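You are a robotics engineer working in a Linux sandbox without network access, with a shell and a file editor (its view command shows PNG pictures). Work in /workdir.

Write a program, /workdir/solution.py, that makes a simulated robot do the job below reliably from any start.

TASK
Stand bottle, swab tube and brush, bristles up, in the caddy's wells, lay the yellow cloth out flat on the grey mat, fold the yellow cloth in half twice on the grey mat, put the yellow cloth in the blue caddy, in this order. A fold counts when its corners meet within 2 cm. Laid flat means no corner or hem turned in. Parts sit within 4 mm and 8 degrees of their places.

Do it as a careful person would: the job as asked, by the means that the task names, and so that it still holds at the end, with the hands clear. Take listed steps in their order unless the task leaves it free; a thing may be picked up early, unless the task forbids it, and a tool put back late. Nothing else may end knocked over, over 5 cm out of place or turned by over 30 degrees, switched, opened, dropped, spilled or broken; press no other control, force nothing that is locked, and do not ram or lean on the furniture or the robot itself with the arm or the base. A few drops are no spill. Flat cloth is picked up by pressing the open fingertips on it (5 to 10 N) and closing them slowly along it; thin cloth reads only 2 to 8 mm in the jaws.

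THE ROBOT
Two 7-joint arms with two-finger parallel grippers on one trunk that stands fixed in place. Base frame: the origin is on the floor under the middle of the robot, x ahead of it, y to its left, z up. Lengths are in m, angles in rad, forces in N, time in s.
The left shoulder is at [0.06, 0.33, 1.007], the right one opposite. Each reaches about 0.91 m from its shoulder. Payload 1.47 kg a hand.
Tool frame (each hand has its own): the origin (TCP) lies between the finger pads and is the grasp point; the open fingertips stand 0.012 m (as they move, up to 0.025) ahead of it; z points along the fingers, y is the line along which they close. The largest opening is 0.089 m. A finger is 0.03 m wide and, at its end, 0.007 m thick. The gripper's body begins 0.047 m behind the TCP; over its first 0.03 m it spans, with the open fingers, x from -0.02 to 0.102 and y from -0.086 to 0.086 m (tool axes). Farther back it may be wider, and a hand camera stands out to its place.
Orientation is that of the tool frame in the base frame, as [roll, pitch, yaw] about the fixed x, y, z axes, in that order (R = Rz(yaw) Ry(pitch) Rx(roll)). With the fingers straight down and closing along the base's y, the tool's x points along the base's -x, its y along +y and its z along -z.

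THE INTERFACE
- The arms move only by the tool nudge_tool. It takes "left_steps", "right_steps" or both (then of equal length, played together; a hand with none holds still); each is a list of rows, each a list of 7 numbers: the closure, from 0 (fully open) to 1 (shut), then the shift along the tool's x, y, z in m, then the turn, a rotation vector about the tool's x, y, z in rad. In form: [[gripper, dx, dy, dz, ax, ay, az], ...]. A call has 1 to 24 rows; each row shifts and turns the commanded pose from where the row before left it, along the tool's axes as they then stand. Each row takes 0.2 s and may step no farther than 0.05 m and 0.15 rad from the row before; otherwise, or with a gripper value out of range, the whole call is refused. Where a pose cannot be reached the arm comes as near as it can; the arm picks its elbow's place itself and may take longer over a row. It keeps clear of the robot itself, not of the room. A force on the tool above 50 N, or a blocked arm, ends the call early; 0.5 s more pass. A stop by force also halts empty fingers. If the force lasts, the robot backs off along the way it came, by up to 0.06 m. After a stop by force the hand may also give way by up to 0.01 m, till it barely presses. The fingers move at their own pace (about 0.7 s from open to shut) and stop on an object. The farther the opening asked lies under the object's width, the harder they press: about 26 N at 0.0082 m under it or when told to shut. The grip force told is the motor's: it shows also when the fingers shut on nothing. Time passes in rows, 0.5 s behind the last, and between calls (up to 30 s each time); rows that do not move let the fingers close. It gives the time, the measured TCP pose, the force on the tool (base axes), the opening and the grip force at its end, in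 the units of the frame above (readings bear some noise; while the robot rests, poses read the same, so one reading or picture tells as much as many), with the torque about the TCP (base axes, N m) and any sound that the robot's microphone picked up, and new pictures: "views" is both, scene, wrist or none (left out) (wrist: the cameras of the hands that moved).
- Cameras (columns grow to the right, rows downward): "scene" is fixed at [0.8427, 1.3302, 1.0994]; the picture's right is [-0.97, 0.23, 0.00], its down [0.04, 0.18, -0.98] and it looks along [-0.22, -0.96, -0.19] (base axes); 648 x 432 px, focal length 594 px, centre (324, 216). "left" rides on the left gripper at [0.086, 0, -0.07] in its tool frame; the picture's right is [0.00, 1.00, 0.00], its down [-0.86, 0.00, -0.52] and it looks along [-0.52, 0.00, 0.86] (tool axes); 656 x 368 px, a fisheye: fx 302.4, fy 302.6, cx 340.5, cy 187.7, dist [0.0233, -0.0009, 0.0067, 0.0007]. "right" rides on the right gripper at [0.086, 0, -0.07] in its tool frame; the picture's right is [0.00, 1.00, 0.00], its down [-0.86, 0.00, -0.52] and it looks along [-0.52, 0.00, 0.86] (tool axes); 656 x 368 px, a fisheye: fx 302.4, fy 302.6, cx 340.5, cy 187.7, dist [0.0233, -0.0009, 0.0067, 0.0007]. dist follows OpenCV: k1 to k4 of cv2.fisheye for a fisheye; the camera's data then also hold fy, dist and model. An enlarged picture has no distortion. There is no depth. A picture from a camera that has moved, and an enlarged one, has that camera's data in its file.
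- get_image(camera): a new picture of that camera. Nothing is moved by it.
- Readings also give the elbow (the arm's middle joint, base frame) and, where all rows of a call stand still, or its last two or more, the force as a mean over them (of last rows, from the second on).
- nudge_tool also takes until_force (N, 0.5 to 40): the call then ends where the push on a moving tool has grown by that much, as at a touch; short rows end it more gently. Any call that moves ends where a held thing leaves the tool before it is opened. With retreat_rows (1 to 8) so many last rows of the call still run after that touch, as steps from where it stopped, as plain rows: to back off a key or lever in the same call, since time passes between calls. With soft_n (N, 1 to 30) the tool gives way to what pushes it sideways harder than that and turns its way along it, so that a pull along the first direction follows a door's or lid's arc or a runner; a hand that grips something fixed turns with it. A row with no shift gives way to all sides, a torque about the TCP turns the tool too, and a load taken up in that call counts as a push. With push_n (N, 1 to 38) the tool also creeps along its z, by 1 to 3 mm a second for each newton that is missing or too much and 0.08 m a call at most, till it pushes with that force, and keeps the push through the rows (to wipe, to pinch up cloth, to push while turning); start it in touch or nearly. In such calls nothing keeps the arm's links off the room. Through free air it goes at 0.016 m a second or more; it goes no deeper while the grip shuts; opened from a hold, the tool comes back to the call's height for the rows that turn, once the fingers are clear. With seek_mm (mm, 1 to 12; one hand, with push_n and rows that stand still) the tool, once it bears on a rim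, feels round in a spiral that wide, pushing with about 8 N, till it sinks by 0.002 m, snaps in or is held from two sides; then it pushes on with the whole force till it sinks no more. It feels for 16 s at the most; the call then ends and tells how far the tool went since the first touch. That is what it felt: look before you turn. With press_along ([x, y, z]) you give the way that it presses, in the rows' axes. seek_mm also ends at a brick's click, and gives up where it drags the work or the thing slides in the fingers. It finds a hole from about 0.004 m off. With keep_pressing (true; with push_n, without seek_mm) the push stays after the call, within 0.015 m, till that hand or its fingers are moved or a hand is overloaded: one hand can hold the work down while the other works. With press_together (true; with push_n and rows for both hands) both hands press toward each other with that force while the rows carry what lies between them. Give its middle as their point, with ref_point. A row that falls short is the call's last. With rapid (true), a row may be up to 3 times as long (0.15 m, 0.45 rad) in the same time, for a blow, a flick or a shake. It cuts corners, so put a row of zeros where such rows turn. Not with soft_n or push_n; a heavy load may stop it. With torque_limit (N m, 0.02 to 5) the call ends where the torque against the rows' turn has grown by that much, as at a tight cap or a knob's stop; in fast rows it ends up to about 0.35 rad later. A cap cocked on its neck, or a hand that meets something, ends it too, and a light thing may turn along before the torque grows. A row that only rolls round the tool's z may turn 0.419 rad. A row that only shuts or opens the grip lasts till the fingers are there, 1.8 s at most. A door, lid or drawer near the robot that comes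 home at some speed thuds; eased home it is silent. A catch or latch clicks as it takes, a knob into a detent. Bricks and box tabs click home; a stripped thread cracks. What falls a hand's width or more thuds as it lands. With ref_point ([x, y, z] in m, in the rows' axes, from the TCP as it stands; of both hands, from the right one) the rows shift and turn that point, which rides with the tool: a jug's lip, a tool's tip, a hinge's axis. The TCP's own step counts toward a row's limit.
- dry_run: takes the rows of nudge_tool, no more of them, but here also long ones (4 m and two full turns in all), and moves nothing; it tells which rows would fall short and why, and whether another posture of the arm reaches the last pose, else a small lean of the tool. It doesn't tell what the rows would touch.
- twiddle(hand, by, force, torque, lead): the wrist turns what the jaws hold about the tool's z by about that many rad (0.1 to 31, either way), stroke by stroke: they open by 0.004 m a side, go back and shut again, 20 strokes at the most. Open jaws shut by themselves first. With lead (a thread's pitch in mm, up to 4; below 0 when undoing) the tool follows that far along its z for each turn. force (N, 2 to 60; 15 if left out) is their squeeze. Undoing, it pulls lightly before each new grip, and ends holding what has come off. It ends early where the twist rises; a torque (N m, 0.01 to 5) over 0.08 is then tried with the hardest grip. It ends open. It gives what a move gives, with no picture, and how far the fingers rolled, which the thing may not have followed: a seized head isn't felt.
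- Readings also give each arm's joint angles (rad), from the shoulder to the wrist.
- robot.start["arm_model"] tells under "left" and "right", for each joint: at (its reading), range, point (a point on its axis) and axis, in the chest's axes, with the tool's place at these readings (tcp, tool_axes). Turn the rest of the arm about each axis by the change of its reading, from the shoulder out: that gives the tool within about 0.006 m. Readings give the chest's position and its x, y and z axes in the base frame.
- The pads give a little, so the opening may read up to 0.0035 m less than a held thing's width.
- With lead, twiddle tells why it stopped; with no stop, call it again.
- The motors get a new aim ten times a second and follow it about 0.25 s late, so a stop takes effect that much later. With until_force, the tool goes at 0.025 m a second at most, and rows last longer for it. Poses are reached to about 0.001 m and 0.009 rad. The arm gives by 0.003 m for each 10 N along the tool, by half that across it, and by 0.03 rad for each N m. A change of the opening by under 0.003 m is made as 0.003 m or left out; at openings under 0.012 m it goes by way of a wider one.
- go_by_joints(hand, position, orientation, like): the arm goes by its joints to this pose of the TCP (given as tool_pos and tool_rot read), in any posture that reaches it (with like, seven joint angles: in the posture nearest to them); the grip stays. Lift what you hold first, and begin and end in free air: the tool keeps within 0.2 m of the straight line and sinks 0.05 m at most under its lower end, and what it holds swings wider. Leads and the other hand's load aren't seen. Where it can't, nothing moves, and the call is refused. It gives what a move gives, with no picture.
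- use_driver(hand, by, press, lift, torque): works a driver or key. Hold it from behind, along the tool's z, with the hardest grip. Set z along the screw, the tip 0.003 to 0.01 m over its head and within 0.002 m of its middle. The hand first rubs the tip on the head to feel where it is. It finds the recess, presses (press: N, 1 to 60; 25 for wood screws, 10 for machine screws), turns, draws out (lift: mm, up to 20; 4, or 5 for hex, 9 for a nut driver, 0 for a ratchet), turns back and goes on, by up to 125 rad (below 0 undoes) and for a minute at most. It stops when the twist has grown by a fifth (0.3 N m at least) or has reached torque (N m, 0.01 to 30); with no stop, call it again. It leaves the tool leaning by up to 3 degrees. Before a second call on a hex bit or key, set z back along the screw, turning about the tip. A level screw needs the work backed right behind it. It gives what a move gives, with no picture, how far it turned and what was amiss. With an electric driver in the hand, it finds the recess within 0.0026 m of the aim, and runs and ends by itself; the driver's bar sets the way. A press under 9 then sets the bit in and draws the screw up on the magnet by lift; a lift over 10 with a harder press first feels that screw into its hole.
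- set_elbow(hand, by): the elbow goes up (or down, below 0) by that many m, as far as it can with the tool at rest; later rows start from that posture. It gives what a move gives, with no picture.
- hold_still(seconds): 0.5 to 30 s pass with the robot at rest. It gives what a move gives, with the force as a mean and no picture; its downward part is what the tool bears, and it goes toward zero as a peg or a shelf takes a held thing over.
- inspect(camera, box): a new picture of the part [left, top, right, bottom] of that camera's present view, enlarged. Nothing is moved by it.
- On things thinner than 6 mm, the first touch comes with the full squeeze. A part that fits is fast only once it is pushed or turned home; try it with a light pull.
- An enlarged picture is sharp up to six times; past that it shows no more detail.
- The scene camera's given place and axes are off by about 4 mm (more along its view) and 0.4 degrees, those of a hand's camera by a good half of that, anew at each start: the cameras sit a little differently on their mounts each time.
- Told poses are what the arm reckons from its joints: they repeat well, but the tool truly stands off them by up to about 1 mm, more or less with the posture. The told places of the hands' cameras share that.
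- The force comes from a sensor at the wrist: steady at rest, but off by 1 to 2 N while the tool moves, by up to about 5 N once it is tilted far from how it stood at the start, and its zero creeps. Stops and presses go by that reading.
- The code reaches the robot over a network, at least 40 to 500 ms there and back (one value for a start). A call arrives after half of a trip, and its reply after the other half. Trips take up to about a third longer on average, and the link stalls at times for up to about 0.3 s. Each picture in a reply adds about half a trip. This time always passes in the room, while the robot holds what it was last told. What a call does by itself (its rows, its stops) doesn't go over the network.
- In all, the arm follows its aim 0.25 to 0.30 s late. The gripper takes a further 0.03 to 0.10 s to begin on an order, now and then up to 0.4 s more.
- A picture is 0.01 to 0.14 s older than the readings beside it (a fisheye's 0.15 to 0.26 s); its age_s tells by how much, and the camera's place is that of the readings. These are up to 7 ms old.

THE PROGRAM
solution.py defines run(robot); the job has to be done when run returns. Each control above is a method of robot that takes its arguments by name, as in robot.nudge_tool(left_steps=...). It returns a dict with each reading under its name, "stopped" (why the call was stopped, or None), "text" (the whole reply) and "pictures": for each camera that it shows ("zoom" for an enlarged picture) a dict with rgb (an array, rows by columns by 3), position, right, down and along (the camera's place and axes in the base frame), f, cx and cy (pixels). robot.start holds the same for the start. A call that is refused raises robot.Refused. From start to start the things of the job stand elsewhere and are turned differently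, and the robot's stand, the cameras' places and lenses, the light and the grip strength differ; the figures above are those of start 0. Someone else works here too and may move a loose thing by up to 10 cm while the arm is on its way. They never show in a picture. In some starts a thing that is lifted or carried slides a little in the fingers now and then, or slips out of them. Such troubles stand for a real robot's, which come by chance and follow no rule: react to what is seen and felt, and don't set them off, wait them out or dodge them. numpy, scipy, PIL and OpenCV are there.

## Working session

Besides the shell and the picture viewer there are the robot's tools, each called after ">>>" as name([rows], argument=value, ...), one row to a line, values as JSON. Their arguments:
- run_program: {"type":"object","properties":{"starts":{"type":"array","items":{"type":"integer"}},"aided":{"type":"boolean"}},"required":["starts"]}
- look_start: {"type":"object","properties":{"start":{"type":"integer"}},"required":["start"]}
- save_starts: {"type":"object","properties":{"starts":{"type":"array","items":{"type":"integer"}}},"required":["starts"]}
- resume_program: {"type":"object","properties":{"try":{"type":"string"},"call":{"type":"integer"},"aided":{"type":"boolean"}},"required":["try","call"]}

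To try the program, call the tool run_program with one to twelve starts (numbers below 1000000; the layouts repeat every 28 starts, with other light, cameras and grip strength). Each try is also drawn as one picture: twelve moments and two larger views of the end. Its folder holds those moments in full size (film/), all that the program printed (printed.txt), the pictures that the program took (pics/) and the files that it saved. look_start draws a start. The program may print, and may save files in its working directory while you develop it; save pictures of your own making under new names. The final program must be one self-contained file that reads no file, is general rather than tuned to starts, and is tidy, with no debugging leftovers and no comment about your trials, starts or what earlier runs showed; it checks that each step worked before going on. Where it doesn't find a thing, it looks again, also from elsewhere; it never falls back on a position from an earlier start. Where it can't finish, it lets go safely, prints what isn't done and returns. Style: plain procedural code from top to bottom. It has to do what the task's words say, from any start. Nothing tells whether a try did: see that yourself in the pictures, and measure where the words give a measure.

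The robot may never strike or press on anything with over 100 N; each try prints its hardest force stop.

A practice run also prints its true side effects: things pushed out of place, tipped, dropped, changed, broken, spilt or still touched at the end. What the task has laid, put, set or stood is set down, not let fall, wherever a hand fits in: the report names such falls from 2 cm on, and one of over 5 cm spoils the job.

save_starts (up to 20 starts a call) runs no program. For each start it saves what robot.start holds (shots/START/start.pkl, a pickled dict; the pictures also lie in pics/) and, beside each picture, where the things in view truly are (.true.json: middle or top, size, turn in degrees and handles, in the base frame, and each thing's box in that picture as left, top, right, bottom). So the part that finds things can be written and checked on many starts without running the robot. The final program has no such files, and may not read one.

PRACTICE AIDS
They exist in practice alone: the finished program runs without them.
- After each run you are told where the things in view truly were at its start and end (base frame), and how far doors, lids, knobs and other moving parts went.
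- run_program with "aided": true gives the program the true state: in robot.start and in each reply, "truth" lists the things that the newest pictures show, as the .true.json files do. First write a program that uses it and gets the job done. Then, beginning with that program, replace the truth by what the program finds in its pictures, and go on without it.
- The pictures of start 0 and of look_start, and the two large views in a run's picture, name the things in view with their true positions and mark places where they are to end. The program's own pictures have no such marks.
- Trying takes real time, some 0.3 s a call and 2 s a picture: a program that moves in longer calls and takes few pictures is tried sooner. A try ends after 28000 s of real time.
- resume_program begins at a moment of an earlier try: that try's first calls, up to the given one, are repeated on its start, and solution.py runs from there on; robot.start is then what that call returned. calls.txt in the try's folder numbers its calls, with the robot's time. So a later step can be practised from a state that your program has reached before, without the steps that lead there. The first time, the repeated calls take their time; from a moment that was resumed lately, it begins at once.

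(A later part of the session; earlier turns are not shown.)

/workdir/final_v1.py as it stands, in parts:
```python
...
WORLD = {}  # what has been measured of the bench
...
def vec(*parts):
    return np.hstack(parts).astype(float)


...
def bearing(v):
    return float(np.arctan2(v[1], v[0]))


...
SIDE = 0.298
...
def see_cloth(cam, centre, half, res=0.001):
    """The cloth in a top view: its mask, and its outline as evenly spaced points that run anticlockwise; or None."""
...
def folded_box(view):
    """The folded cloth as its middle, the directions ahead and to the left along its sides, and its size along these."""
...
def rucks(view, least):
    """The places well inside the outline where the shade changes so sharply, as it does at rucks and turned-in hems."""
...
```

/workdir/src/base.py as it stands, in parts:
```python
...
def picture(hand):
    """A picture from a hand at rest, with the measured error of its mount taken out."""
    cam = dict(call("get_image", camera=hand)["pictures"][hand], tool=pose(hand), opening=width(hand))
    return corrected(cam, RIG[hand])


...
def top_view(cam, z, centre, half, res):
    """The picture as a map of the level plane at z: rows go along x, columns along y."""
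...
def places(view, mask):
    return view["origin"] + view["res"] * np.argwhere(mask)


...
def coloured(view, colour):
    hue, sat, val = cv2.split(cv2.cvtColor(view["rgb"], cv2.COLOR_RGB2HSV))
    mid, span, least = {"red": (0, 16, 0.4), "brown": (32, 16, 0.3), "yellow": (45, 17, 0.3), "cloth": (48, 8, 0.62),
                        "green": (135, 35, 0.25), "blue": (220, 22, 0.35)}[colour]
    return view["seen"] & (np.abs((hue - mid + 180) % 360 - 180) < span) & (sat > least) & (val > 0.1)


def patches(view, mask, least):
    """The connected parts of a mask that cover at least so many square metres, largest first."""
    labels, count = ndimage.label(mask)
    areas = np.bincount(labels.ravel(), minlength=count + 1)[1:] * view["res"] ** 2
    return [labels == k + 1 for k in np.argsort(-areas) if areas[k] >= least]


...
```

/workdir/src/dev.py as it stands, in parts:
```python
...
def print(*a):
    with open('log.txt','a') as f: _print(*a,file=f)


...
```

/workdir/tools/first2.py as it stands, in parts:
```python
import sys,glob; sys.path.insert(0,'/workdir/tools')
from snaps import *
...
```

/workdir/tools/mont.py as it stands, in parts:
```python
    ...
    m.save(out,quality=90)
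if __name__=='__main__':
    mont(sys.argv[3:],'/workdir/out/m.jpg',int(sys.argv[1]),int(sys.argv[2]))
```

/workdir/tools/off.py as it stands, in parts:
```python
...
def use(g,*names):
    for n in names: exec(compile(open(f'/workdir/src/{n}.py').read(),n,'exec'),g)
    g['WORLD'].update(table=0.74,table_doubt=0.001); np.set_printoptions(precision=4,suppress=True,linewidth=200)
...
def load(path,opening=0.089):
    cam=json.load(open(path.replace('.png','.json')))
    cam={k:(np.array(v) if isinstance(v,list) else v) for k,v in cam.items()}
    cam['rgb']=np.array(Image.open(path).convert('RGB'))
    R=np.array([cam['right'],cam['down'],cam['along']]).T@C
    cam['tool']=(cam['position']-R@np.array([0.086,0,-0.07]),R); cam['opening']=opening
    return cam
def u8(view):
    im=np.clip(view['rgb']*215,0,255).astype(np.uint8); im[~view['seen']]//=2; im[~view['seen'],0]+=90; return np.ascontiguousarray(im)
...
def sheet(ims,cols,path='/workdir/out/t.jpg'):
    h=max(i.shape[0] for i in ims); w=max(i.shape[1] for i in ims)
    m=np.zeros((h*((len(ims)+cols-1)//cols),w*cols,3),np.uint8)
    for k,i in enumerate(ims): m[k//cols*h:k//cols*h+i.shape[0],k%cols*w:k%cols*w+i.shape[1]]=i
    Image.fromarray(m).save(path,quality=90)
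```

>>> run_program(starts=[1001,1002,1003,1004,1005,1006,1007,1008,1009,1010,1011,1012])

```text
start 1001: the program ran to its end; ended at 1418 s after 663 calls; force stops 0; side effects: none; picture: runs/091_start1001/film.png
truly, at the start (base frame, m): flux cleaner bottle middle [0.544, 0.303, 0.79], turned -148.0 degrees; swab tube middle [0.524, 0.404, 0.784], turned 0.0 degrees; flux brush middle [0.562, 0.514, 0.747], turned -175.0 degrees; yellow cloth middle [0.754, 0.369, 0.758], its own corners [[0.78, 0.403, 0.741], [0.832, 0.339, 0.753], [0.798, 0.313, 0.786], [0.642, 0.447, 0.741]], 27% lying open; grey mat top [0.71, 0.08, 0.742], turned -90.0 degrees; blue caddy top [0.647, -0.24, 0.744], turned -90.0 degrees; blue caddy middle [0.675, -0.24, 0.76], turned -90.0 degrees
truly, at the end (base frame, m): flux cleaner bottle middle [0.779, -0.173, 0.794], turned 174.0 degrees; swab tube middle [0.78, -0.244, 0.788], turned -56.0 degrees; flux brush middle [0.78, -0.303, 0.808], turned -43.0 degrees; yellow cloth middle [0.648, 0.146, 0.746], its own corners [[0.713, 0.231, 0.745], [0.713, 0.236, 0.745], [0.724, 0.205, 0.757], [0.698, 0.192, 0.762]], 29% lying open; grey mat top [0.71, 0.08, 0.742], turned -90.0 degrees; blue caddy top [0.643, -0.236, 0.744], turned -90.0 degrees; blue caddy middle [0.671, -0.236, 0.76], turned -90.0 degrees
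  100 s: the bottle stands in its well
  159 s: the swab tube stands in its well
  306 s: the brush stands in its well
  308 s: spreading the cloth
  387 s: spreading the cloth
  527 s: spreading the cloth
  889 s: spreading the cloth
 1154 s: the cloth lies flat on the mat
 1215 s: the cloth is folded once, to 0.149 by 0.301 m
 1414 s: stopped, because the yellow cloth did not come to lie folded in the caddy
Not put away: yellow cloth

start 1002: the program ran to its end; ended at 1293 s after 646 calls; force stops 0; side effects: none; picture: runs/091_start1002/film.png
truly, at the start (base frame, m): flux cleaner bottle middle [0.509, 0.312, 0.79], turned 45.0 degrees; swab tube middle [0.691, 0.524, 0.784], turned 52.0 degrees; flux brush middle [0.538, 0.463, 0.747], turned 176.0 degrees; yellow cloth middle [0.779, 0.403, 0.757], its own corners [[0.805, 0.424, 0.741], [0.87, 0.33, 0.741], [0.835, 0.332, 0.75], [0.646, 0.465, 0.741]], 33% lying open; grey mat top [0.71, 0.08, 0.742], turned -90.0 degrees; blue caddy top [0.647, -0.24, 0.744], turned -90.0 degrees; blue caddy middle [0.675, -0.24, 0.76], turned -90.0 degrees
truly, at the end (base frame, m): flux cleaner bottle middle [0.784, -0.178, 0.794], turned 5.0 degrees; swab tube middle [0.783, -0.248, 0.788], turned -12.0 degrees; flux brush middle [0.783, -0.307, 0.808], turned -42.0 degrees; yellow cloth middle [0.735, 0.114, 0.753], its own corners [[0.784, 0.215, 0.761], [0.747, 0.005, 0.746], [0.823, 0.006, 0.744], [0.626, 0.117, 0.748]], 33% lying open; grey mat top [0.71, 0.08, 0.742], turned -90.0 degrees; blue caddy top [0.647, -0.239, 0.744], turned -90.0 degrees; blue caddy middle [0.675, -0.239, 0.76], turned -90.0 degrees
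   97 s: the bottle stands in its well
  154 s: the swab tube stands in its well
  266 s: the brush stands in its well
  268 s: spreading the cloth
  396 s: the cloth lies flat on the mat
  457 s: the cloth is folded once, to 0.148 by 0.299 m
  605 s: the fold is not good enough; spreading the cloth anew
  720 s: spreading the cloth
  798 s: spreading the cloth
  919 s: spreading the cloth
 1032 s: spreading the cloth
 1138 s: spreading the cloth
 1164 s: spreading the cloth
 1290 s: stopped, because the yellow cloth did not come to lie folded in the caddy
Not put away: yellow cloth

start 1003: the program ran to its end; ended at 1440 s after 604 calls; force stops 0; side effects: none; picture: runs/091_start1003/film.png
truly, at the start (base frame, m): flux cleaner bottle middle [0.543, 0.302, 0.79], turned -72.0 degrees; swab tube middle [0.636, 0.575, 0.784], turned -17.0 degrees; flux brush middle [0.567, 0.484, 0.747], turned -176.0 degrees; yellow cloth middle [0.769, 0.402, 0.759], its own corners [[0.804, 0.424, 0.741], [0.843, 0.36, 0.757], [0.829, 0.351, 0.785], [0.643, 0.467, 0.741]], 28% lying open; grey mat top [0.71, 0.08, 0.742], turned -90.0 degrees; blue caddy top [0.647, -0.24, 0.744], turned -90.0 degrees; blue caddy middle [0.675, -0.24, 0.76], turned -90.0 degrees
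truly, at the end (base frame, m): flux cleaner bottle middle [0.787, -0.176, 0.794], turned -109.0 degrees; swab tube middle [0.788, -0.247, 0.788], turned -86.0 degrees; flux brush middle [0.791, -0.307, 0.808], turned -42.0 degrees; yellow cloth middle [0.758, 0.087, 0.751], its own corners [[0.81, 0.035, 0.745], [0.745, 0.034, 0.758], [0.755, 0.274, 0.767], [0.609, 0.043, 0.756]], 55% lying open; grey mat top [0.71, 0.08, 0.742], turned -90.0 degrees; blue caddy top [0.652, -0.243, 0.744], turned -88.0 degrees; blue caddy middle [0.68, -0.242, 0.76], turned -88.0 degrees
  114 s: the bottle stands in its well
  185 s: the swab tube stands in its well
  347 s: the brush stands in its well
  349 s: spreading the cloth
  556 s: the cloth lies flat on the mat
  623 s: the cloth is folded once, to 0.151 by 0.301 m
  745 s: the fold is not good enough; spreading the cloth anew
  873 s: spreading the cloth
  971 s: spreading the cloth
 1127 s: spreading the cloth
 1261 s: spreading the cloth
 1436 s: stopped, because the yellow cloth did not come to lie folded in the caddy
Not put away: yellow cloth

start 1004: the program ran to its end; ended at 604 s after 289 calls; force stops 0; side effects: none; picture: runs/091_start1004/film.png
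truly, at the start (base frame, m): flux cleaner bottle middle [0.565, 0.314, 0.79], turned -106.0 degrees; swab tube middle [0.511, 0.212, 0.784], turned -12.0 degrees; flux brush middle [0.533, 0.47, 0.747], turned -174.0 degrees; yellow cloth middle [0.753, 0.368, 0.757], its own corners [[0.784, 0.403, 0.742], [0.826, 0.334, 0.758], [0.806, 0.304, 0.763], [0.622, 0.431, 0.741]], 32% lying open; grey mat top [0.71, 0.08, 0.742], turned -90.0 degrees; blue caddy top [0.647, -0.24, 0.744], turned -90.0 degrees
truly, at the end (base frame, m): flux cleaner bottle middle [0.784, -0.179, 0.794], turned -151.0 degrees; swab tube middle [0.782, -0.248, 0.788], turned -44.0 degrees; flux brush middle [0.782, -0.308, 0.808], turned -41.0 degrees; yellow cloth middle [0.632, -0.241, 0.749], its own corners [[0.687, -0.156, 0.755], [0.681, -0.155, 0.755], [0.683, -0.163, 0.757], [0.687, -0.157, 0.745]], 26% lying open; grey mat top [0.71, 0.08, 0.742], turned -90.0 degrees; blue caddy top [0.647, -0.24, 0.744], turned -90.0 degrees; blue caddy middle [0.675, -0.24, 0.76], turned -90.0 degrees
   98 s: the bottle stands in its well
  162 s: the swab tube stands in its well
  249 s: the brush stands in its well
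  252 s: spreading the cloth
  391 s: the cloth lies flat on the mat
  453 s: the cloth is folded once, to 0.151 by 0.299 m
  558 s: the cloth is folded twice, to 0.151 by 0.151 m
  593 s: the folded cloth lies in the caddy
All is in the caddy.

start 1005: the program ran to its end; ended at 659 s after 282 calls; force stops 0; side effects: none; picture: runs/091_start1005/film.png
truly, at the start (base frame, m): flux cleaner bottle middle [0.532, 0.28, 0.791], turned 68.0 degrees; swab tube middle [0.58, 0.344, 0.784], turned 62.0 degrees; flux brush middle [0.567, 0.467, 0.747], turned 174.0 degrees; yellow cloth middle [0.749, 0.443, 0.756], its own corners [[0.778, 0.458, 0.743], [0.824, 0.393, 0.749], [0.794, 0.364, 0.777], [0.623, 0.519, 0.741]], 33% lying open; grey mat top [0.71, 0.08, 0.742], turned -90.0 degrees; blue caddy top [0.647, -0.24, 0.744], turned -90.0 degrees; blue caddy middle [0.675, -0.24, 0.76], turned -90.0 degrees
truly, at the end (base frame, m): flux cleaner bottle middle [0.783, -0.177, 0.794], turned 22.0 degrees; swab tube middle [0.782, -0.247, 0.788], turned 13.0 degrees; flux brush middle [0.781, -0.307, 0.808], turned -42.0 degrees; yellow cloth middle [0.637, -0.247, 0.749], its own corners [[0.695, -0.166, 0.754], [0.697, -0.169, 0.755], [0.7, -0.178, 0.761], [0.695, -0.166, 0.752]], 26% lying open; grey mat top [0.71, 0.08, 0.742], turned -90.0 degrees; blue caddy top [0.646, -0.239, 0.744], turned -90.0 degrees; blue caddy middle [0.674, -0.239, 0.76], turned -90.0 degrees
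  121 s: the bottle stands in its well
  194 s: the swab tube stands in its well
  288 s: the brush stands in its well
  290 s: spreading the cloth
  408 s: the cloth lies flat on the mat
  478 s: the cloth is folded once, to 0.150 by 0.302 m
  601 s: the cloth is folded twice, to 0.154 by 0.150 m
  641 s: the folded cloth lies in the caddy
All is in the caddy.

start 1006: the program ran to its end; ended at 754 s after 319 calls; force stops 0; side effects: none; picture: runs/091_start1006/film.png
truly, at the start (base frame, m): flux cleaner bottle middle [0.568, 0.313, 0.79], turned 82.0 degrees; swab tube middle [0.747, 0.508, 0.784], turned -48.0 degrees; flux brush middle [0.543, 0.429, 0.747], turned -174.0 degrees; yellow cloth middle [0.723, 0.397, 0.756], its own corners [[0.773, 0.429, 0.741], [0.76, 0.319, 0.748], [0.754, 0.293, 0.741], [0.608, 0.445, 0.741]], 36% lying open; grey mat top [0.71, 0.08, 0.742], turned -90.0 degrees; blue caddy top [0.647, -0.24, 0.744], turned -90.0 degrees
truly, at the end (base frame, m): flux cleaner bottle middle [0.782, -0.18, 0.794], turned 42.0 degrees; swab tube middle [0.783, -0.251, 0.788], turned -110.0 degrees; flux brush middle [0.782, -0.309, 0.808], turned -102.0 degrees; yellow cloth middle [0.631, -0.246, 0.75], its own corners [[0.679, -0.161, 0.751], [0.682, -0.158, 0.753], [0.684, -0.164, 0.755], [0.681, -0.162, 0.749]], 26% lying open; grey mat top [0.71, 0.08, 0.742], turned -90.0 degrees; blue caddy top [0.646, -0.241, 0.744], turned -90.0 degrees; blue caddy middle [0.674, -0.241, 0.76], turned -90.0 degrees
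  112 s: the bottle stands in its well
  182 s: the swab tube stands in its well
  303 s: the brush stands in its well
  306 s: spreading the cloth
  510 s: the cloth lies flat on the mat
  584 s: the cloth is folded once, to 0.151 by 0.300 m
  702 s: the cloth is folded twice, to 0.154 by 0.152 m
  740 s: the folded cloth lies in the caddy
All is in the caddy.

start 1007: the program ran to its end; ended at 740 s after 318 calls; force stops 0; side effects: none; picture: runs/091_start1007/film.png
truly, at the start (base frame, m): flux cleaner bottle middle [0.534, 0.367, 0.79], turned -95.0 degrees; swab tube middle [0.728, 0.575, 0.784], turned 118.0 degrees; flux brush middle [0.532, 0.481, 0.747], turned -180.0 degrees; yellow cloth middle [0.762, 0.438, 0.76], its own corners [[0.78, 0.469, 0.741], [0.833, 0.387, 0.741], [0.82, 0.386, 0.777], [0.636, 0.482, 0.741]], 26% lying open; grey mat top [0.71, 0.13, 0.742], turned -90.0 degrees; blue caddy top [0.647, -0.19, 0.744], turned -90.0 degrees; blue caddy middle [0.675, -0.19, 0.76], turned -90.0 degrees
truly, at the end (base frame, m): flux cleaner bottle middle [0.783, -0.128, 0.794], turned -137.0 degrees; swab tube middle [0.783, -0.198, 0.788], turned 57.0 degrees; flux brush middle [0.783, -0.259, 0.808], turned -38.0 degrees; yellow cloth middle [0.637, -0.194, 0.749], its own corners [[0.693, -0.11, 0.752], [0.689, -0.114, 0.752], [0.696, -0.118, 0.756], [0.694, -0.115, 0.749]], 26% lying open; grey mat top [0.71, 0.13, 0.742], turned -90.0 degrees; blue caddy top [0.647, -0.19, 0.744], turned -90.0 degrees; blue caddy middle [0.675, -0.19, 0.76], turned -90.0 degrees
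  116 s: the bottle stands in its well
  186 s: the swab tube stands in its well
  269 s: the brush stands in its well
  271 s: spreading the cloth
  394 s: the cloth lies flat on the mat
  462 s: the cloth is folded once, to 0.151 by 0.303 m
  684 s: the cloth is folded twice, to 0.154 by 0.150 m
  722 s: the folded cloth lies in the caddy
All is in the caddy.

start 1008: the program ran to its end; ended at 618 s after 290 calls; force stops 0; side effects: none; picture: runs/091_start1008/film.png
truly, at the start (base frame, m): flux cleaner bottle middle [0.562, 0.318, 0.79], turned -102.0 degrees; swab tube middle [0.628, 0.515, 0.784], turned -175.0 degrees; flux brush middle [0.564, 0.432, 0.747], turned 179.0 degrees; yellow cloth middle [0.785, 0.421, 0.758], its own corners [[0.817, 0.442, 0.745], [0.848, 0.362, 0.761], [0.834, 0.355, 0.769], [0.673, 0.517, 0.741]], 29% lying open; grey mat top [0.71, 0.08, 0.742], turned -90.0 degrees; blue caddy top [0.647, -0.24, 0.744], turned -90.0 degrees
truly, at the end (base frame, m): flux cleaner bottle middle [0.784, -0.177, 0.794], turned -143.0 degrees; swab tube middle [0.782, -0.247, 0.788], turned 120.0 degrees; flux brush middle [0.782, -0.307, 0.808], turned -59.0 degrees; yellow cloth middle [0.638, -0.246, 0.75], its own corners [[0.703, -0.166, 0.749], [0.704, -0.174, 0.752], [0.705, -0.181, 0.754], [0.7, -0.164, 0.748]], 25% lying open; grey mat top [0.71, 0.08, 0.742], turned -90.0 degrees; blue caddy top [0.647, -0.239, 0.744], turned -90.0 degrees; blue caddy middle [0.675, -0.239, 0.76], turned -90.0 degrees
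  103 s: the bottle stands in its well
  166 s: the swab tube stands in its well
  255 s: the brush stands in its well
  258 s: spreading the cloth
  403 s: the cloth lies flat on the mat
  460 s: the cloth is folded once, to 0.151 by 0.300 m
  571 s: the cloth is folded twice, to 0.154 by 0.150 m
  602 s: the folded cloth lies in the caddy
All is in the caddy.

start 1009: the program ran to its end; ended at 1216 s after 555 calls; force stops 0; side effects: kit cloth on the floor; picture: runs/091_start1009/film.png
truly, at the start (base frame, m): flux cleaner bottle middle [0.534, 0.335, 0.79], turned 116.0 degrees; swab tube middle [0.517, 0.615, 0.784], turned 92.0 degrees; flux brush middle [0.568, 0.497, 0.747], turned 179.0 degrees; yellow cloth middle [0.766, 0.458, 0.759], its own corners [[0.808, 0.498, 0.741], [0.788, 0.351, 0.741], [0.794, 0.365, 0.743], [0.644, 0.544, 0.741]], 33% lying open; grey mat top [0.71, 0.13, 0.742], turned -90.0 degrees; blue caddy top [0.647, -0.19, 0.744], turned -90.0 degrees; blue caddy middle [0.675, -0.19, 0.76], turned -90.0 degrees
truly, at the end (base frame, m): flux cleaner bottle middle [0.782, -0.125, 0.794], turned 81.0 degrees; swab tube middle [0.783, -0.194, 0.788], turned 18.0 degrees; flux brush middle [0.783, -0.255, 0.808], turned -38.0 degrees; yellow cloth middle [0.483, 0.298, 0.012], its own corners [[0.383, 0.359, 0.001], [0.493, 0.14, 0.001], [0.419, 0.313, 0.001], [0.457, 0.459, 0.003]], 39% lying open; grey mat top [0.71, 0.13, 0.742], turned -90.0 degrees; blue caddy top [0.647, -0.188, 0.744], turned -89.0 degrees; blue caddy middle [0.675, -0.188, 0.76], turned -89.0 degrees
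  104 s: the bottle stands in its well
  186 s: the swab tube stands in its well
  260 s: the brush stands in its well
  262 s: spreading the cloth
  403 s: the cloth lies flat on the mat
  466 s: the cloth is folded once, to 0.150 by 0.296 m
  574 s: the cloth is folded twice, to 0.151 by 0.149 m
  610 s: the cloth is folded twice, to 0.148 by 0.146 m
  612 s: the fold is not good enough; spreading the cloth anew
  722 s: spreading the cloth
 1004 s: the cloth lies flat on the mat
 1068 s: the cloth is folded once, to 0.149 by 0.300 m
 1213 s: stopped, because the yellow cloth was not found
Not put away: yellow cloth

start 1010: the program ran to its end; ended at 665 s after 329 calls; force stops 0; side effects: none; picture: runs/091_start1010/film.png
truly, at the start (base frame, m): flux cleaner bottle middle [0.576, 0.331, 0.79], turned -107.0 degrees; swab tube middle [0.517, 0.233, 0.784], turned -88.0 degrees; flux brush middle [0.563, 0.466, 0.747], turned 175.0 degrees; yellow cloth middle [0.773, 0.434, 0.76], its own corners [[0.787, 0.468, 0.741], [0.857, 0.396, 0.769], [0.834, 0.377, 0.784], [0.643, 0.454, 0.741]], 28% lying open; grey mat top [0.71, 0.08, 0.742], turned -90.0 degrees; blue caddy top [0.647, -0.24, 0.744], turned -90.0 degrees; blue caddy middle [0.675, -0.24, 0.76], turned -90.0 degrees
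truly, at the end (base frame, m): flux cleaner bottle middle [0.782, -0.181, 0.794], turned -149.0 degrees; swab tube middle [0.783, -0.251, 0.788], turned -122.0 degrees; flux brush middle [0.783, -0.311, 0.808], turned 167.0 degrees; yellow cloth middle [0.636, -0.252, 0.749], its own corners [[0.698, -0.171, 0.751], [0.69, -0.17, 0.755], [0.694, -0.179, 0.76], [0.685, -0.189, 0.748]], 26% lying open; grey mat top [0.71, 0.08, 0.742], turned -90.0 degrees; blue caddy top [0.646, -0.242, 0.744], turned -90.0 degrees; blue caddy middle [0.674, -0.242, 0.76], turned -90.0 degrees
   96 s: the bottle stands in its well
  152 s: the swab tube stands in its well
  264 s: the brush stands in its well
  266 s: spreading the cloth
  452 s: the cloth lies flat on the mat
  513 s: the cloth is folded once, to 0.150 by 0.298 m
  622 s: the cloth is folded twice, to 0.151 by 0.151 m
  656 s: the folded cloth lies in the caddy
All is in the caddy.

start 1011: the program ran to its end; ended at 1397 s after 625 calls; force stops 0; side effects: none; picture: runs/091_start1011/film.png
truly, at the start (base frame, m): flux cleaner bottle middle [0.563, 0.304, 0.79], turned -87.0 degrees; swab tube middle [0.536, 0.381, 0.784], turned -85.0 degrees; flux brush middle [0.551, 0.483, 0.747], turned 177.0 degrees; yellow cloth middle [0.779, 0.399, 0.758], its own corners [[0.813, 0.425, 0.741], [0.849, 0.359, 0.76], [0.834, 0.333, 0.768], [0.655, 0.467, 0.741]], 29% lying open; grey mat top [0.71, 0.08, 0.742], turned -90.0 degrees; blue caddy top [0.647, -0.24, 0.744], turned -90.0 degrees
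truly, at the end (base frame, m): flux cleaner bottle middle [0.782, -0.178, 0.794], turned -114.0 degrees; swab tube middle [0.782, -0.248, 0.788], turned -134.0 degrees; flux brush middle [0.783, -0.307, 0.808], turned -42.0 degrees; yellow cloth middle [0.677, 0.083, 0.758], its own corners [[0.739, 0.034, 0.766], [0.668, 0.228, 0.771], [0.577, 0.111, 0.743], [0.777, 0.005, 0.743]], 30% lying open; grey mat top [0.71, 0.08, 0.742], turned -90.0 degrees; blue caddy top [0.647, -0.24, 0.744], turned -90.0 degrees; blue caddy middle [0.675, -0.24, 0.76], turned -90.0 degrees
  123 s: the bottle stands in its well
  186 s: the swab tube stands in its well
  265 s: the brush stands in its well
  268 s: spreading the cloth
  412 s: spreading the cloth
  671 s: the cloth lies flat on the mat
  737 s: the cloth is folded once, to 0.148 by 0.298 m
  852 s: the cloth is folded twice, to 0.152 by 0.151 m
  882 s: the fold is not good enough; spreading the cloth anew
 1001 s: spreading the cloth
 1192 s: the cloth lies flat on the mat
 1247 s: the fold is not good enough; spreading the cloth anew
 1394 s: stopped, because the yellow cloth did not come to lie folded in the caddy
Not put away: yellow cloth

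start 1012: the program ran to its end; ended at 898 s after 440 calls; force stops 0; side effects: none; picture: runs/091_start1012/film.png
truly, at the start (base frame, m): flux cleaner bottle middle [0.729, 0.504, 0.79], turned -151.0 degrees; swab tube middle [0.619, 0.492, 0.784], turned -99.0 degrees; flux brush middle [0.56, 0.463, 0.747], turned -179.0 degrees; yellow cloth middle [0.768, 0.396, 0.759], its own corners [[0.775, 0.434, 0.741], [0.858, 0.356, 0.741], [0.829, 0.346, 0.753], [0.631, 0.418, 0.741]], 32% lying open; grey mat top [0.71, 0.08, 0.742], turned -90.0 degrees; blue caddy top [0.647, -0.24, 0.744], turned -90.0 degrees
truly, at the end (base frame, m): flux cleaner bottle middle [0.778, -0.168, 0.794], turned -159.0 degrees; swab tube middle [0.778, -0.239, 0.788], turned 55.0 degrees; flux brush middle [0.779, -0.298, 0.808], turned 108.0 degrees; yellow cloth middle [0.629, -0.241, 0.749], its own corners [[0.692, -0.163, 0.751], [0.687, -0.161, 0.752], [0.692, -0.174, 0.761], [0.69, -0.165, 0.749]], 25% lying open; grey mat top [0.71, 0.08, 0.742], turned -90.0 degrees; blue caddy top [0.642, -0.232, 0.744], turned -90.0 degrees; blue caddy middle [0.67, -0.231, 0.76], turned -90.0 degrees
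   91 s: the bottle stands in its well
  205 s: the swab tube stands in its well
  520 s: the brush stands in its well
  522 s: spreading the cloth
  694 s: the cloth lies flat on the mat
  753 s: the cloth is folded once, to 0.152 by 0.302 m
  861 s: the cloth is folded twice, to 0.154 by 0.151 m
  889 s: the folded cloth lies in the caddy
All is in the caddy.
```

```bash
cd /workdir; ls runs/091_start1002/pics | head -4; ls runs/091_start1002/pics | wc -l; cat runs/091_start1002/pics/$(ls runs/091_start1002/pics | grep json | tail -1) | tr -d ' \n' | cut -c1-600; echo; sed -n 200,206p runs/091_start1002/calls.txt | cut -c1-220; cat tools/off.py
```

```text
000_left.json
000_left.png
000_right.json
000_right.png
196
{"position":[0.5965,0.0779,1.1914],"right":[-0.0049,-1.0,-0.0005],"down":[-1.0,0.0049,-0.0021],"along":[0.0021,0.0005,-1.0],"f":302.4,"cx":340.5,"cy":187.7,"fy":302.6,"dist":[0.0233,-0.0009,0.0067,0.0007],"model":"fisheye","age_s":0.225}

200 361.4 s nudge_tool
201 362.3 s nudge_tool
202 364.0 s nudge_tool
203 365.8 s nudge_tool
204 367.4 s nudge_tool
205 370.5 s nudge_tool
206 373.3 s nudge_tool
# offline access to the program's functions and to saved pictures
import json,glob,numpy as np,cv2,os
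from PIL import Image
from scipy.spatial.transform import Rotation as Rot
def use(g,*names):
    for n in names: exec(compile(open(f'/workdir/src/{n}.py').read(),n,'exec'),g)
    g['WORLD'].update(table=0.74,table_doubt=0.001); np.set_printoptions(precision=4,suppress=True,linewidth=200)
C=np.array([[0,1,0],[-0.8567,0,-0.5158],[-0.5158,0,0.8567]])
def load(path,opening=0.089):
    cam=json.load(open(path.replace('.png','.json')))
    cam={k:(np.array(v) if isinstance(v,list) else v) for k,v in cam.items()}
    cam['rgb']=np.array(Image.open(path).convert('RGB'))
    R=np.array([cam['right'],cam['down'],cam['along']]).T@C
    cam['tool']=(cam['position']-R@np.array([0.086,0,-0.07]),R); cam['opening']=opening
    return cam
def u8(view):
    im=np.clip(view['rgb']*215,0,255).astype(np.uint8); im[~view['seen']]//=2; im[~view['seen'],0]+=90; return np.ascontiguousarray(im)
def px(view,xy):
    r,c=(np.asarray(xy)[:2]-view['origin'])/view['res']; return int(round(c)),int(round(r))
def sheet(ims,cols,path='/workdir/out/t.jpg'):
    h=max(i.shape[0] for i in ims); w=max(i.shape[1] for i in ims)
    m=np.zeros((h*((len(ims)+cols-1)//cols),w*cols,3),np.uint8)
    for k,i in enumerate(ims): m[k//cols*h:k//cols*h+i.shape[0],k%cols*w:k%cols*w+i.shape[1]]=i
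    Image.fromarray(m).save(path,quality=90)
```

```bash
cd /workdir && ls runs/091_start1002/pics | grep png | sed -n '20,30p' | tr '\n' ' '; grep -c get_image runs/091_start1002/calls.txt; cat > tools/tl.py <<'E'
# tl.py cols half res RUN START t0 t1 [high] ... : top views of the program's pictures in a time span
import sys; sys.path.insert(0,'/workdir/tools')
from off import *
use(globals(),'base','bench')
def shots(run,start):
    d=f'/workdir/runs/{run}_start{start}'
    ts=[float(l.split()[1]) for l in open(d+'/calls.txt') if 'get_image' in l]
    fs=[f for f in sorted(glob.glob(d+'/pics/*.png')) if '/000_' not in f]
    assert len(ts)==len(fs),(len(ts),len(fs))
    return list(zip(ts,fs))
def draw(t,f,start,half,res):
    cam=load(f); hit=cam['position']+cam['along']*(0.745-cam['position'][2])/cam['along'][2]
    v=top_view(cam,0.745,hit[:2]+(0.06,0),0.35,0.004); m=patches(v,coloured(v,'yellow'),0.002)
    c=places(v,m[0]).mean(0) if m else hit[:2]
    v=top_view(cam,0.745,c,half,res); im=u8(v)
    cv2.putText(im,f"{start} {t:.0f}s {f.split('_')[-1][0]} {c[0]:.2f},{c[1]:.2f}",(2,12),0,0.4,(255,0,255),1)
    return im
if __name__=='__main__':
    cols,half,res=int(sys.argv[1]),float(sys.argv[2]),float(sys.argv[3]); ims=[]
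    for a in sys.argv[4:]:
        run,start,t0,t1,*z=a.split(':')
        for t,f in shots(run,start):
            if float(t0)<=t<=float(t1) and load(f)['position'][2]>(float(z[0]) if z else 1.1): ims.append(draw(t,f,start,half,res))
    sheet(ims,cols)
E
python3 tools/tl.py 5 0.17 0.0013 091:1001:1210:1420 091:1002:450:606 091:1003:620:746 091:1009:460:613 091:1011:730:883
```

```text
075_left.png 077_left.png 095_right.png 097_right.png 106_right.png 113_right.png 115_left.png 119_left.png 135_right.png 138_right.png 150_right.png 95
```

View /workdir/out/t.jpg

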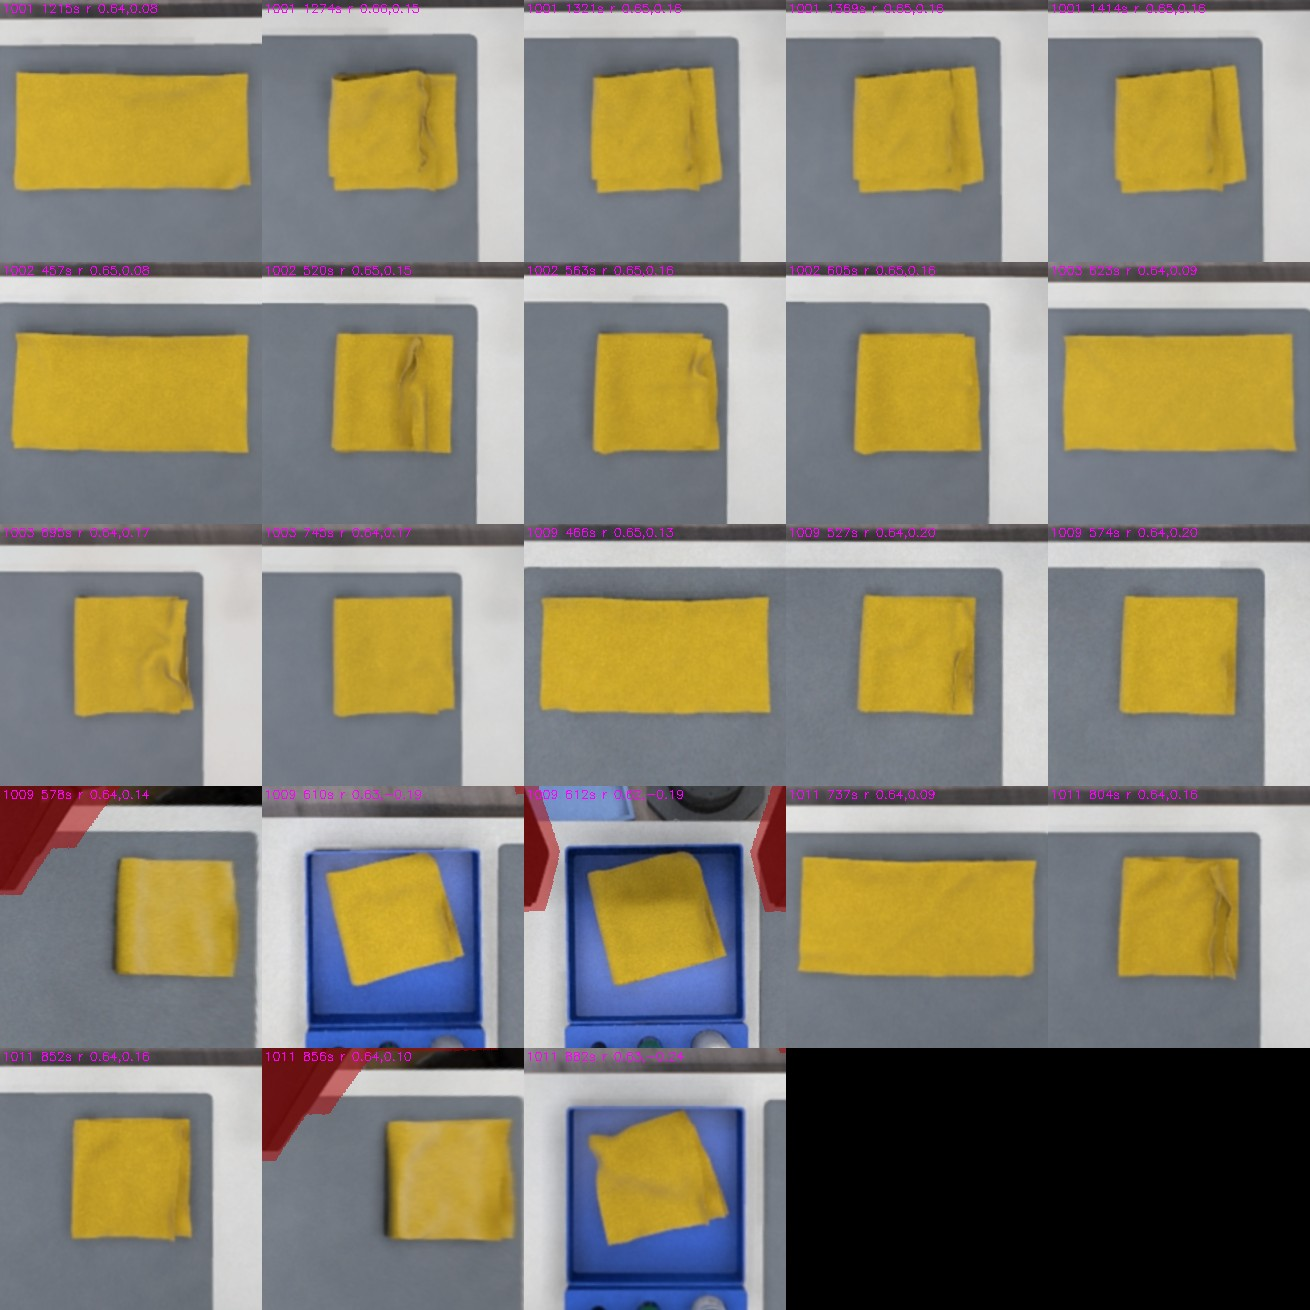

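```bash
cd /workdir && cat > tools/meas.py <<'E'
import sys; sys.path.insert(0,'/workdir/tools')
from off import *
from tl import shots
exec(open('/workdir/final_v1.py').read())
WORLD.update(table=0.74,edge=0.495,mat=vec(0.71,0.08,0)); np.set_printoptions(precision=4,suppress=True,linewidth=200)
for s in range(1001,1013):
    half=None
    for t,f in shots('091',s):
        cam=load(f)
        if cam['position'][2]<1.17 or t<300: continue
        hit=cam['position'][:2]+(0.115,0); v=see_cloth(cam,hit,0.34)
        if v is None: continue
        m,a,l,size=folded_box(v); fill=v['area']/size.prod()
        if fill>0.9 and abs(size[0]-0.15)<0.02 and size[1]>0.27: half=size; print(s,t,'half',size,round(fill,3),len(rucks(v,0.06)))
        elif half is not None and size.max()<0.19 and size.min()>0.11:
            print(s,t,'   ',m,size-half/[1,2],round(fill,3),'area',round(v['area']/SIDE**2,3),'rucks',len(rucks(v,0.06)),len(rucks(v,0.09)),'turn',round(bearing(a),2),'xmin',v['line'][:,0].min().round(3), 'y',v['line'][:,1].min().round(3),v['line'][:,1].max().round(3))
E
python3 tools/meas.py
```

```text
1001 1215.4 half [0.152 0.306] 0.967 0
1001 1274.3     [0.6557 0.154 ] [0.0034 0.0145] 0.938 area 0.275 rucks 232 58 turn 0.02 xmin 0.578 y 0.071 0.239
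1001 1320.6     [0.6527 0.1547] [0.0063 0.0153] 0.932 area 0.28 rucks 128 17 turn 0.05 xmin 0.571 y 0.072 0.241
1001 1369.4     [0.6537 0.1541] [0.0062 0.0154] 0.935 area 0.28 rucks 48 0 turn 0.07 xmin 0.57 y 0.073 0.241
1001 1414.1     [0.6543 0.1538] [0.0073 0.0155] 0.931 area 0.282 rucks 212 25 turn 0.09 xmin 0.568 y 0.074 0.243
1002 456.9 half [0.1528 0.3072] 0.974 0
1002 520.1     [0.6479 0.1473] [0.0015 0.0001] 0.98 area 0.262 rucks 383 91 turn -0.02 xmin 0.57 y 0.069 0.225
1002 563.3     [0.648  0.1625] [0.004  0.0094] 0.942 area 0.271 rucks 67 1 turn 0.03 xmin 0.571 y 0.083 0.246
1002 605.4     [0.6502 0.1645] [0.0042 0.0094] 0.949 area 0.273 rucks 0 0 turn 0.0 xmin 0.572 y 0.083 0.246
1002 919.2 half [0.1538 0.3086] 0.929 115
1003 623.4 half [0.1516 0.3012] 0.973 0
1003 695.1     [0.6385 0.1716] [0.0024 0.0014] 0.935 area 0.247 rucks 61 14 turn 0.02 xmin 0.562 y 0.096 0.249
1003 745.0     [0.6382 0.1746] [0.002  0.0042] 0.974 area 0.261 rucks 0 0 turn 0.02 xmin 0.561 y 0.098 0.252
1003 971.0 half [0.1491 0.3025] 0.972 1
1004 452.7 half [0.1519 0.302 ] 0.965 0
1004 513.0     [0.6391 0.1513] [0.0009 0.0018] 0.966 area 0.254 rucks 30 0 turn 0.02 xmin 0.563 y 0.076 0.229
1004 558.4     [0.6394 0.1506] [0.0008 0.0013] 0.977 area 0.256 rucks 0 0 turn 0.03 xmin 0.561 y 0.075 0.228
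1004 593.1     [ 0.6303 -0.242 ] [ 0.0006 -0.0027] 0.958 area 0.244 rucks 0 0 turn 0.22 xmin 0.545 y -0.326 -0.155
1005 478.9 half [0.1494 0.299 ] 0.978 0
1005 551.5     [0.6406 0.1513] [0.0023 0.0004] 0.977 area 0.25 rucks 325 94 turn -0.03 xmin 0.564 y 0.075 0.227
1005 601.9     [0.6418 0.1519] [ 0.004  -0.0001] 0.98 area 0.253 rucks 0 0 turn -0.03 xmin 0.564 y 0.075 0.227
1005 641.7     [ 0.6362 -0.2453] [ 0.0006 -0.0032] 0.955 area 0.236 rucks 0 0 turn 0.12 xmin 0.555 y -0.324 -0.167
1006 584.0 half [0.153  0.3041] 0.968 0
1006 651.1     [0.6465 0.1523] [0.0021 0.0022] 0.97 area 0.261 rucks 0 0 turn -0.01 xmin 0.569 y 0.075 0.23
1006 702.0     [0.6469 0.1521] [0.0021 0.0025] 0.979 area 0.264 rucks 0 0 turn -0.01 xmin 0.57 y 0.074 0.229
1006 740.9     [ 0.6306 -0.2467] [-0.0035 -0.0015] 0.949 area 0.241 rucks 0 0 turn 0.21 xmin 0.547 y -0.329 -0.159
1007 462.2 half [0.1511 0.3019] 0.972 0
1007 530.6     [0.6533 0.1977] [0.0019 0.0001] 0.984 area 0.256 rucks 185 35 turn 0.0 xmin 0.577 y 0.122 0.273
1007 581.2     [0.6539 0.202 ] [ 0.0034 -0.0009] 0.97 area 0.253 rucks 25 0 turn -0.02 xmin 0.576 y 0.127 0.278
1007 630.9     [0.6544 0.2014] [ 0.0031 -0.0014] 0.968 area 0.251 rucks 4 0 turn -0.02 xmin 0.576 y 0.126 0.277
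1007 684.9     [0.6546 0.2014] [ 0.0032 -0.0007] 0.972 area 0.253 rucks 0 0 turn -0.02 xmin 0.577 y 0.126 0.277
1007 722.7     [ 0.6413 -0.196 ] [-0.0017 -0.0033] 0.95 area 0.236 rucks 0 0 turn 0.15 xmin 0.559 y -0.277 -0.113
1008 460.4 half [0.1515 0.3004] 0.973 0
1008 523.0     [0.6447 0.1541] [0.0026 0.0006] 0.973 area 0.254 rucks 110 13 turn -0.01 xmin 0.567 y 0.078 0.229
1008 571.2     [0.6457 0.1542] [ 0.0025 -0.0012] 0.99 area 0.256 rucks 0 0 turn 0.0 xmin 0.569 y 0.08 0.229
1008 601.8     [ 0.6402 -0.2412] [-0.0018 -0.0004] 0.96 area 0.242 rucks 0 0 turn 0.07 xmin 0.561 y -0.318 -0.164
1009 466.4 half [0.1515 0.298 ] 0.967 0
1009 527.3     [0.6449 0.1972] [ 0.0009 -0.0002] 0.984 area 0.251 rucks 52 22 turn -0.02 xmin 0.568 y 0.122 0.273
1009 574.5     [0.6457 0.1978] [ 0.0023 -0.    ] 0.982 area 0.253 rucks 0 0 turn -0.03 xmin 0.569 y 0.122 0.274
1009 610.2     [ 0.6251 -0.1858] [-0.0022 -0.002 ] 0.951 area 0.235 rucks 0 0 turn 0.26 xmin 0.545 y -0.272 -0.097
1009 1068.2 half [0.1495 0.3017] 0.977 0
1009 1132.8     [0.6425 0.1979] [0.0017 0.0088] 0.954 area 0.259 rucks 800 388 turn -0.01 xmin 0.566 y 0.117 0.277
1010 513.5 half [0.1508 0.3   ] 0.983 0
1010 578.4     [0.6482 0.1479] [ 0.0012 -0.    ] 0.979 area 0.251 rucks 635 256 turn -0.0 xmin 0.572 y 0.073 0.223
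1010 622.2     [0.6483 0.1492] [0.0012 0.003 ] 0.98 area 0.257 rucks 0 0 turn -0.0 xmin 0.572 y 0.073 0.226
1010 655.8     [ 0.6359 -0.2536] [ 0.0017 -0.0005] 0.955 area 0.245 rucks 0 0 turn 0.12 xmin 0.553 y -0.335 -0.171
1011 737.1 half [0.1528 0.3056] 0.974 0
1011 804.3     [0.6415 0.1548] [0.0019 0.0031] 0.971 area 0.264 rucks 101 2 turn -0.01 xmin 0.564 y 0.076 0.233
1011 852.0     [0.6426 0.1565] [0.0041 0.0023] 0.969 area 0.265 rucks 0 0 turn -0.01 xmin 0.564 y 0.078 0.233
1011 882.2     [ 0.6333 -0.2403] [-0.0051  0.0049] 0.884 area 0.232 rucks 0 0 turn 0.28 xmin 0.546 y -0.323 -0.147
1011 1247.2 half [0.1527 0.3078] 0.932 0
1012 752.8 half [0.1504 0.2994] 0.976 0
1012 817.4     [0.6456 0.1551] [ 0.0014 -0.0011] 0.982 area 0.249 rucks 167 57 turn -0.02 xmin 0.569 y 0.08 0.23
1012 861.1     [0.6454 0.1554] [0.0017 0.0002] 0.983 area 0.252 rucks 0 0 turn -0.0 xmin 0.569 y 0.08 0.23
1012 888.8     [ 0.6291 -0.2402] [-0.0008 -0.0032] 0.96 area 0.237 rucks 0 0 turn 0.13 xmin 0.549 y -0.318 -0.159
```

```bash
cd /workdir && python3 tools/tl.py 7 0.24 0.0024 091:1001:300:1160 091:1011:265:675
```

```text
(no output)
```

View /workdir/out/t.jpg

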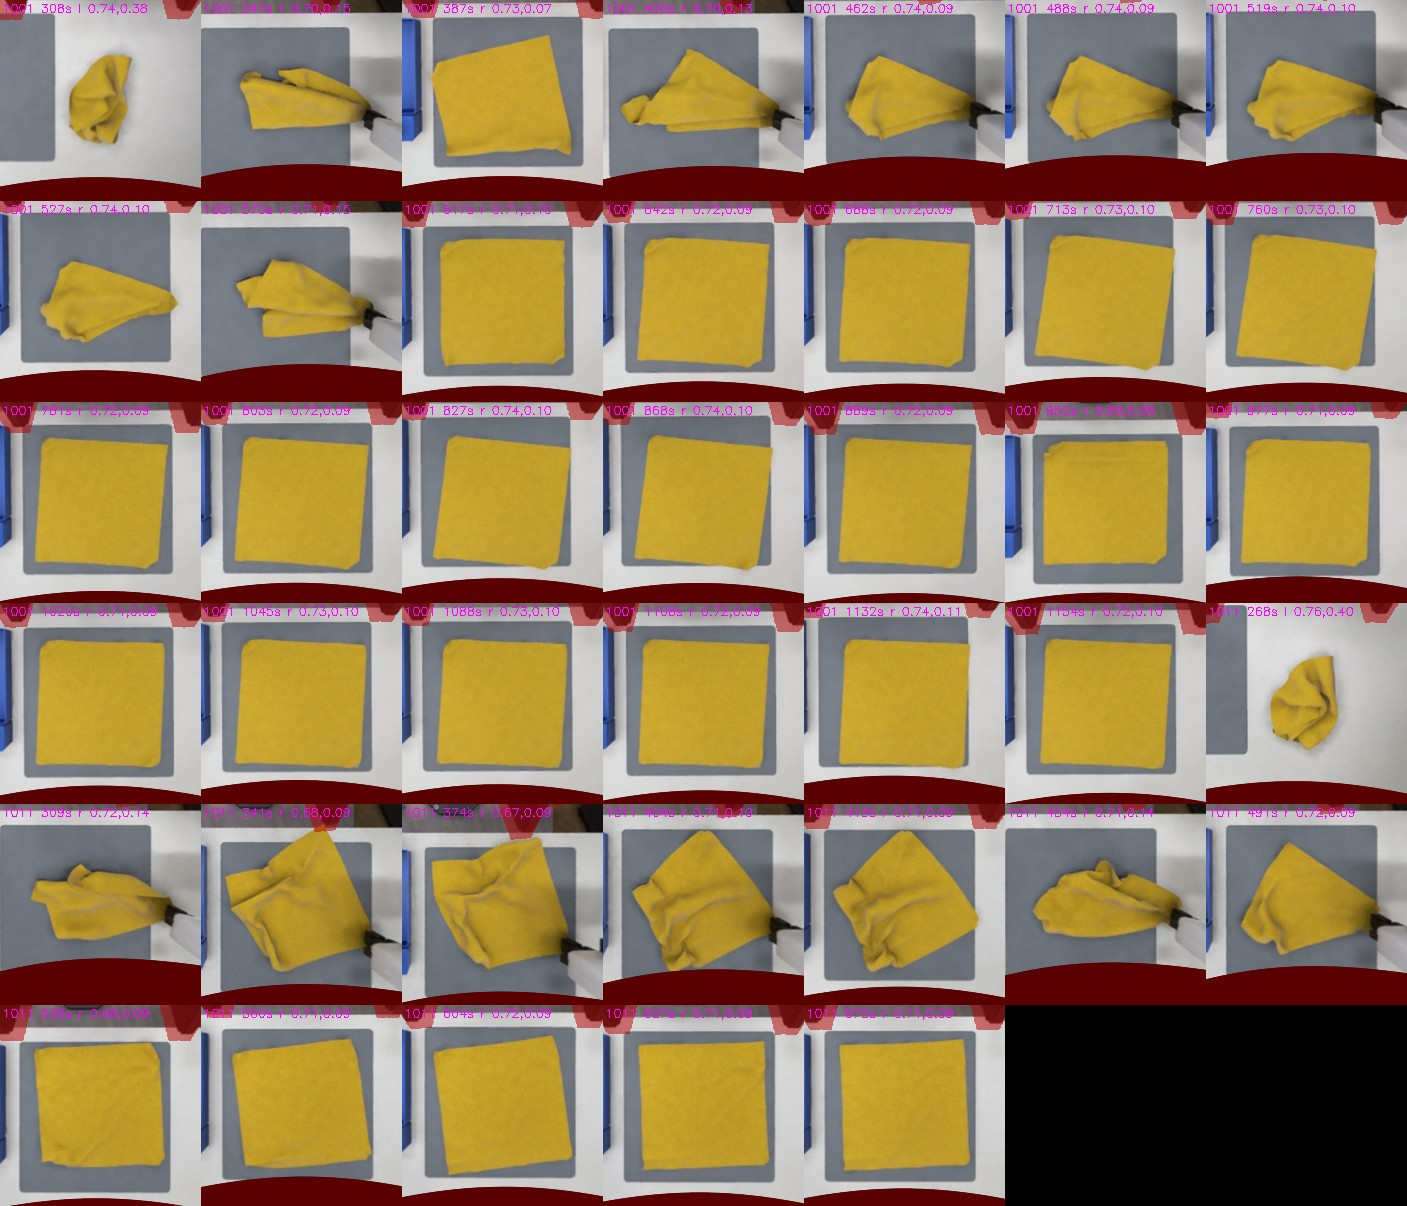

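```bash
cd /workdir && python3 tools/tl.py 8 0.24 0.0027 091:1002:610:1300 091:1003:750:1440 091:1009:1060:1140; grep -n "" runs/091_start1009/calls.txt | awk '$2>1128' | head -30 | tr '\n' ';'
```

```text
504:504 1129.0 s nudge_tool;505:505 1132.7 s nudge_tool;506:506 1132.8 s get_image;507:507 1136.3 s nudge_tool;508:508 1139.4 s nudge_tool;509:509 1141.0 s nudge_tool;510:510 1142.6 s nudge_tool;511:511 1143.7 s nudge_tool;512:512 1147.4 s nudge_tool;513:513 1149.1 s nudge_tool;514:514 1150.5 s nudge_tool;515:515 1152.0 s nudge_tool;516:516 1153.7 s nudge_tool;517:517 1154.8 s nudge_tool;518:518 1158.5 s nudge_tool;519:519 1160.0 s nudge_tool;520:520 1162.1 s nudge_tool;521:521 1163.3 s nudge_tool;522:522 1165.0 s nudge_tool;523:523 1166.1 s nudge_tool;524:524 1169.8 s nudge_tool;525:525 1171.3 s nudge_tool;526:526 1174.8 s nudge_tool;527:527 1178.5 s nudge_tool;528:528 1178.6 s get_image;529:529 1180.3 s nudge_tool;530:530 1180.4 s get_image;531:531 1184.0 s nudge_tool;532:532 1185.7 s nudge_tool;533:533 1185.8 s get_image;
```

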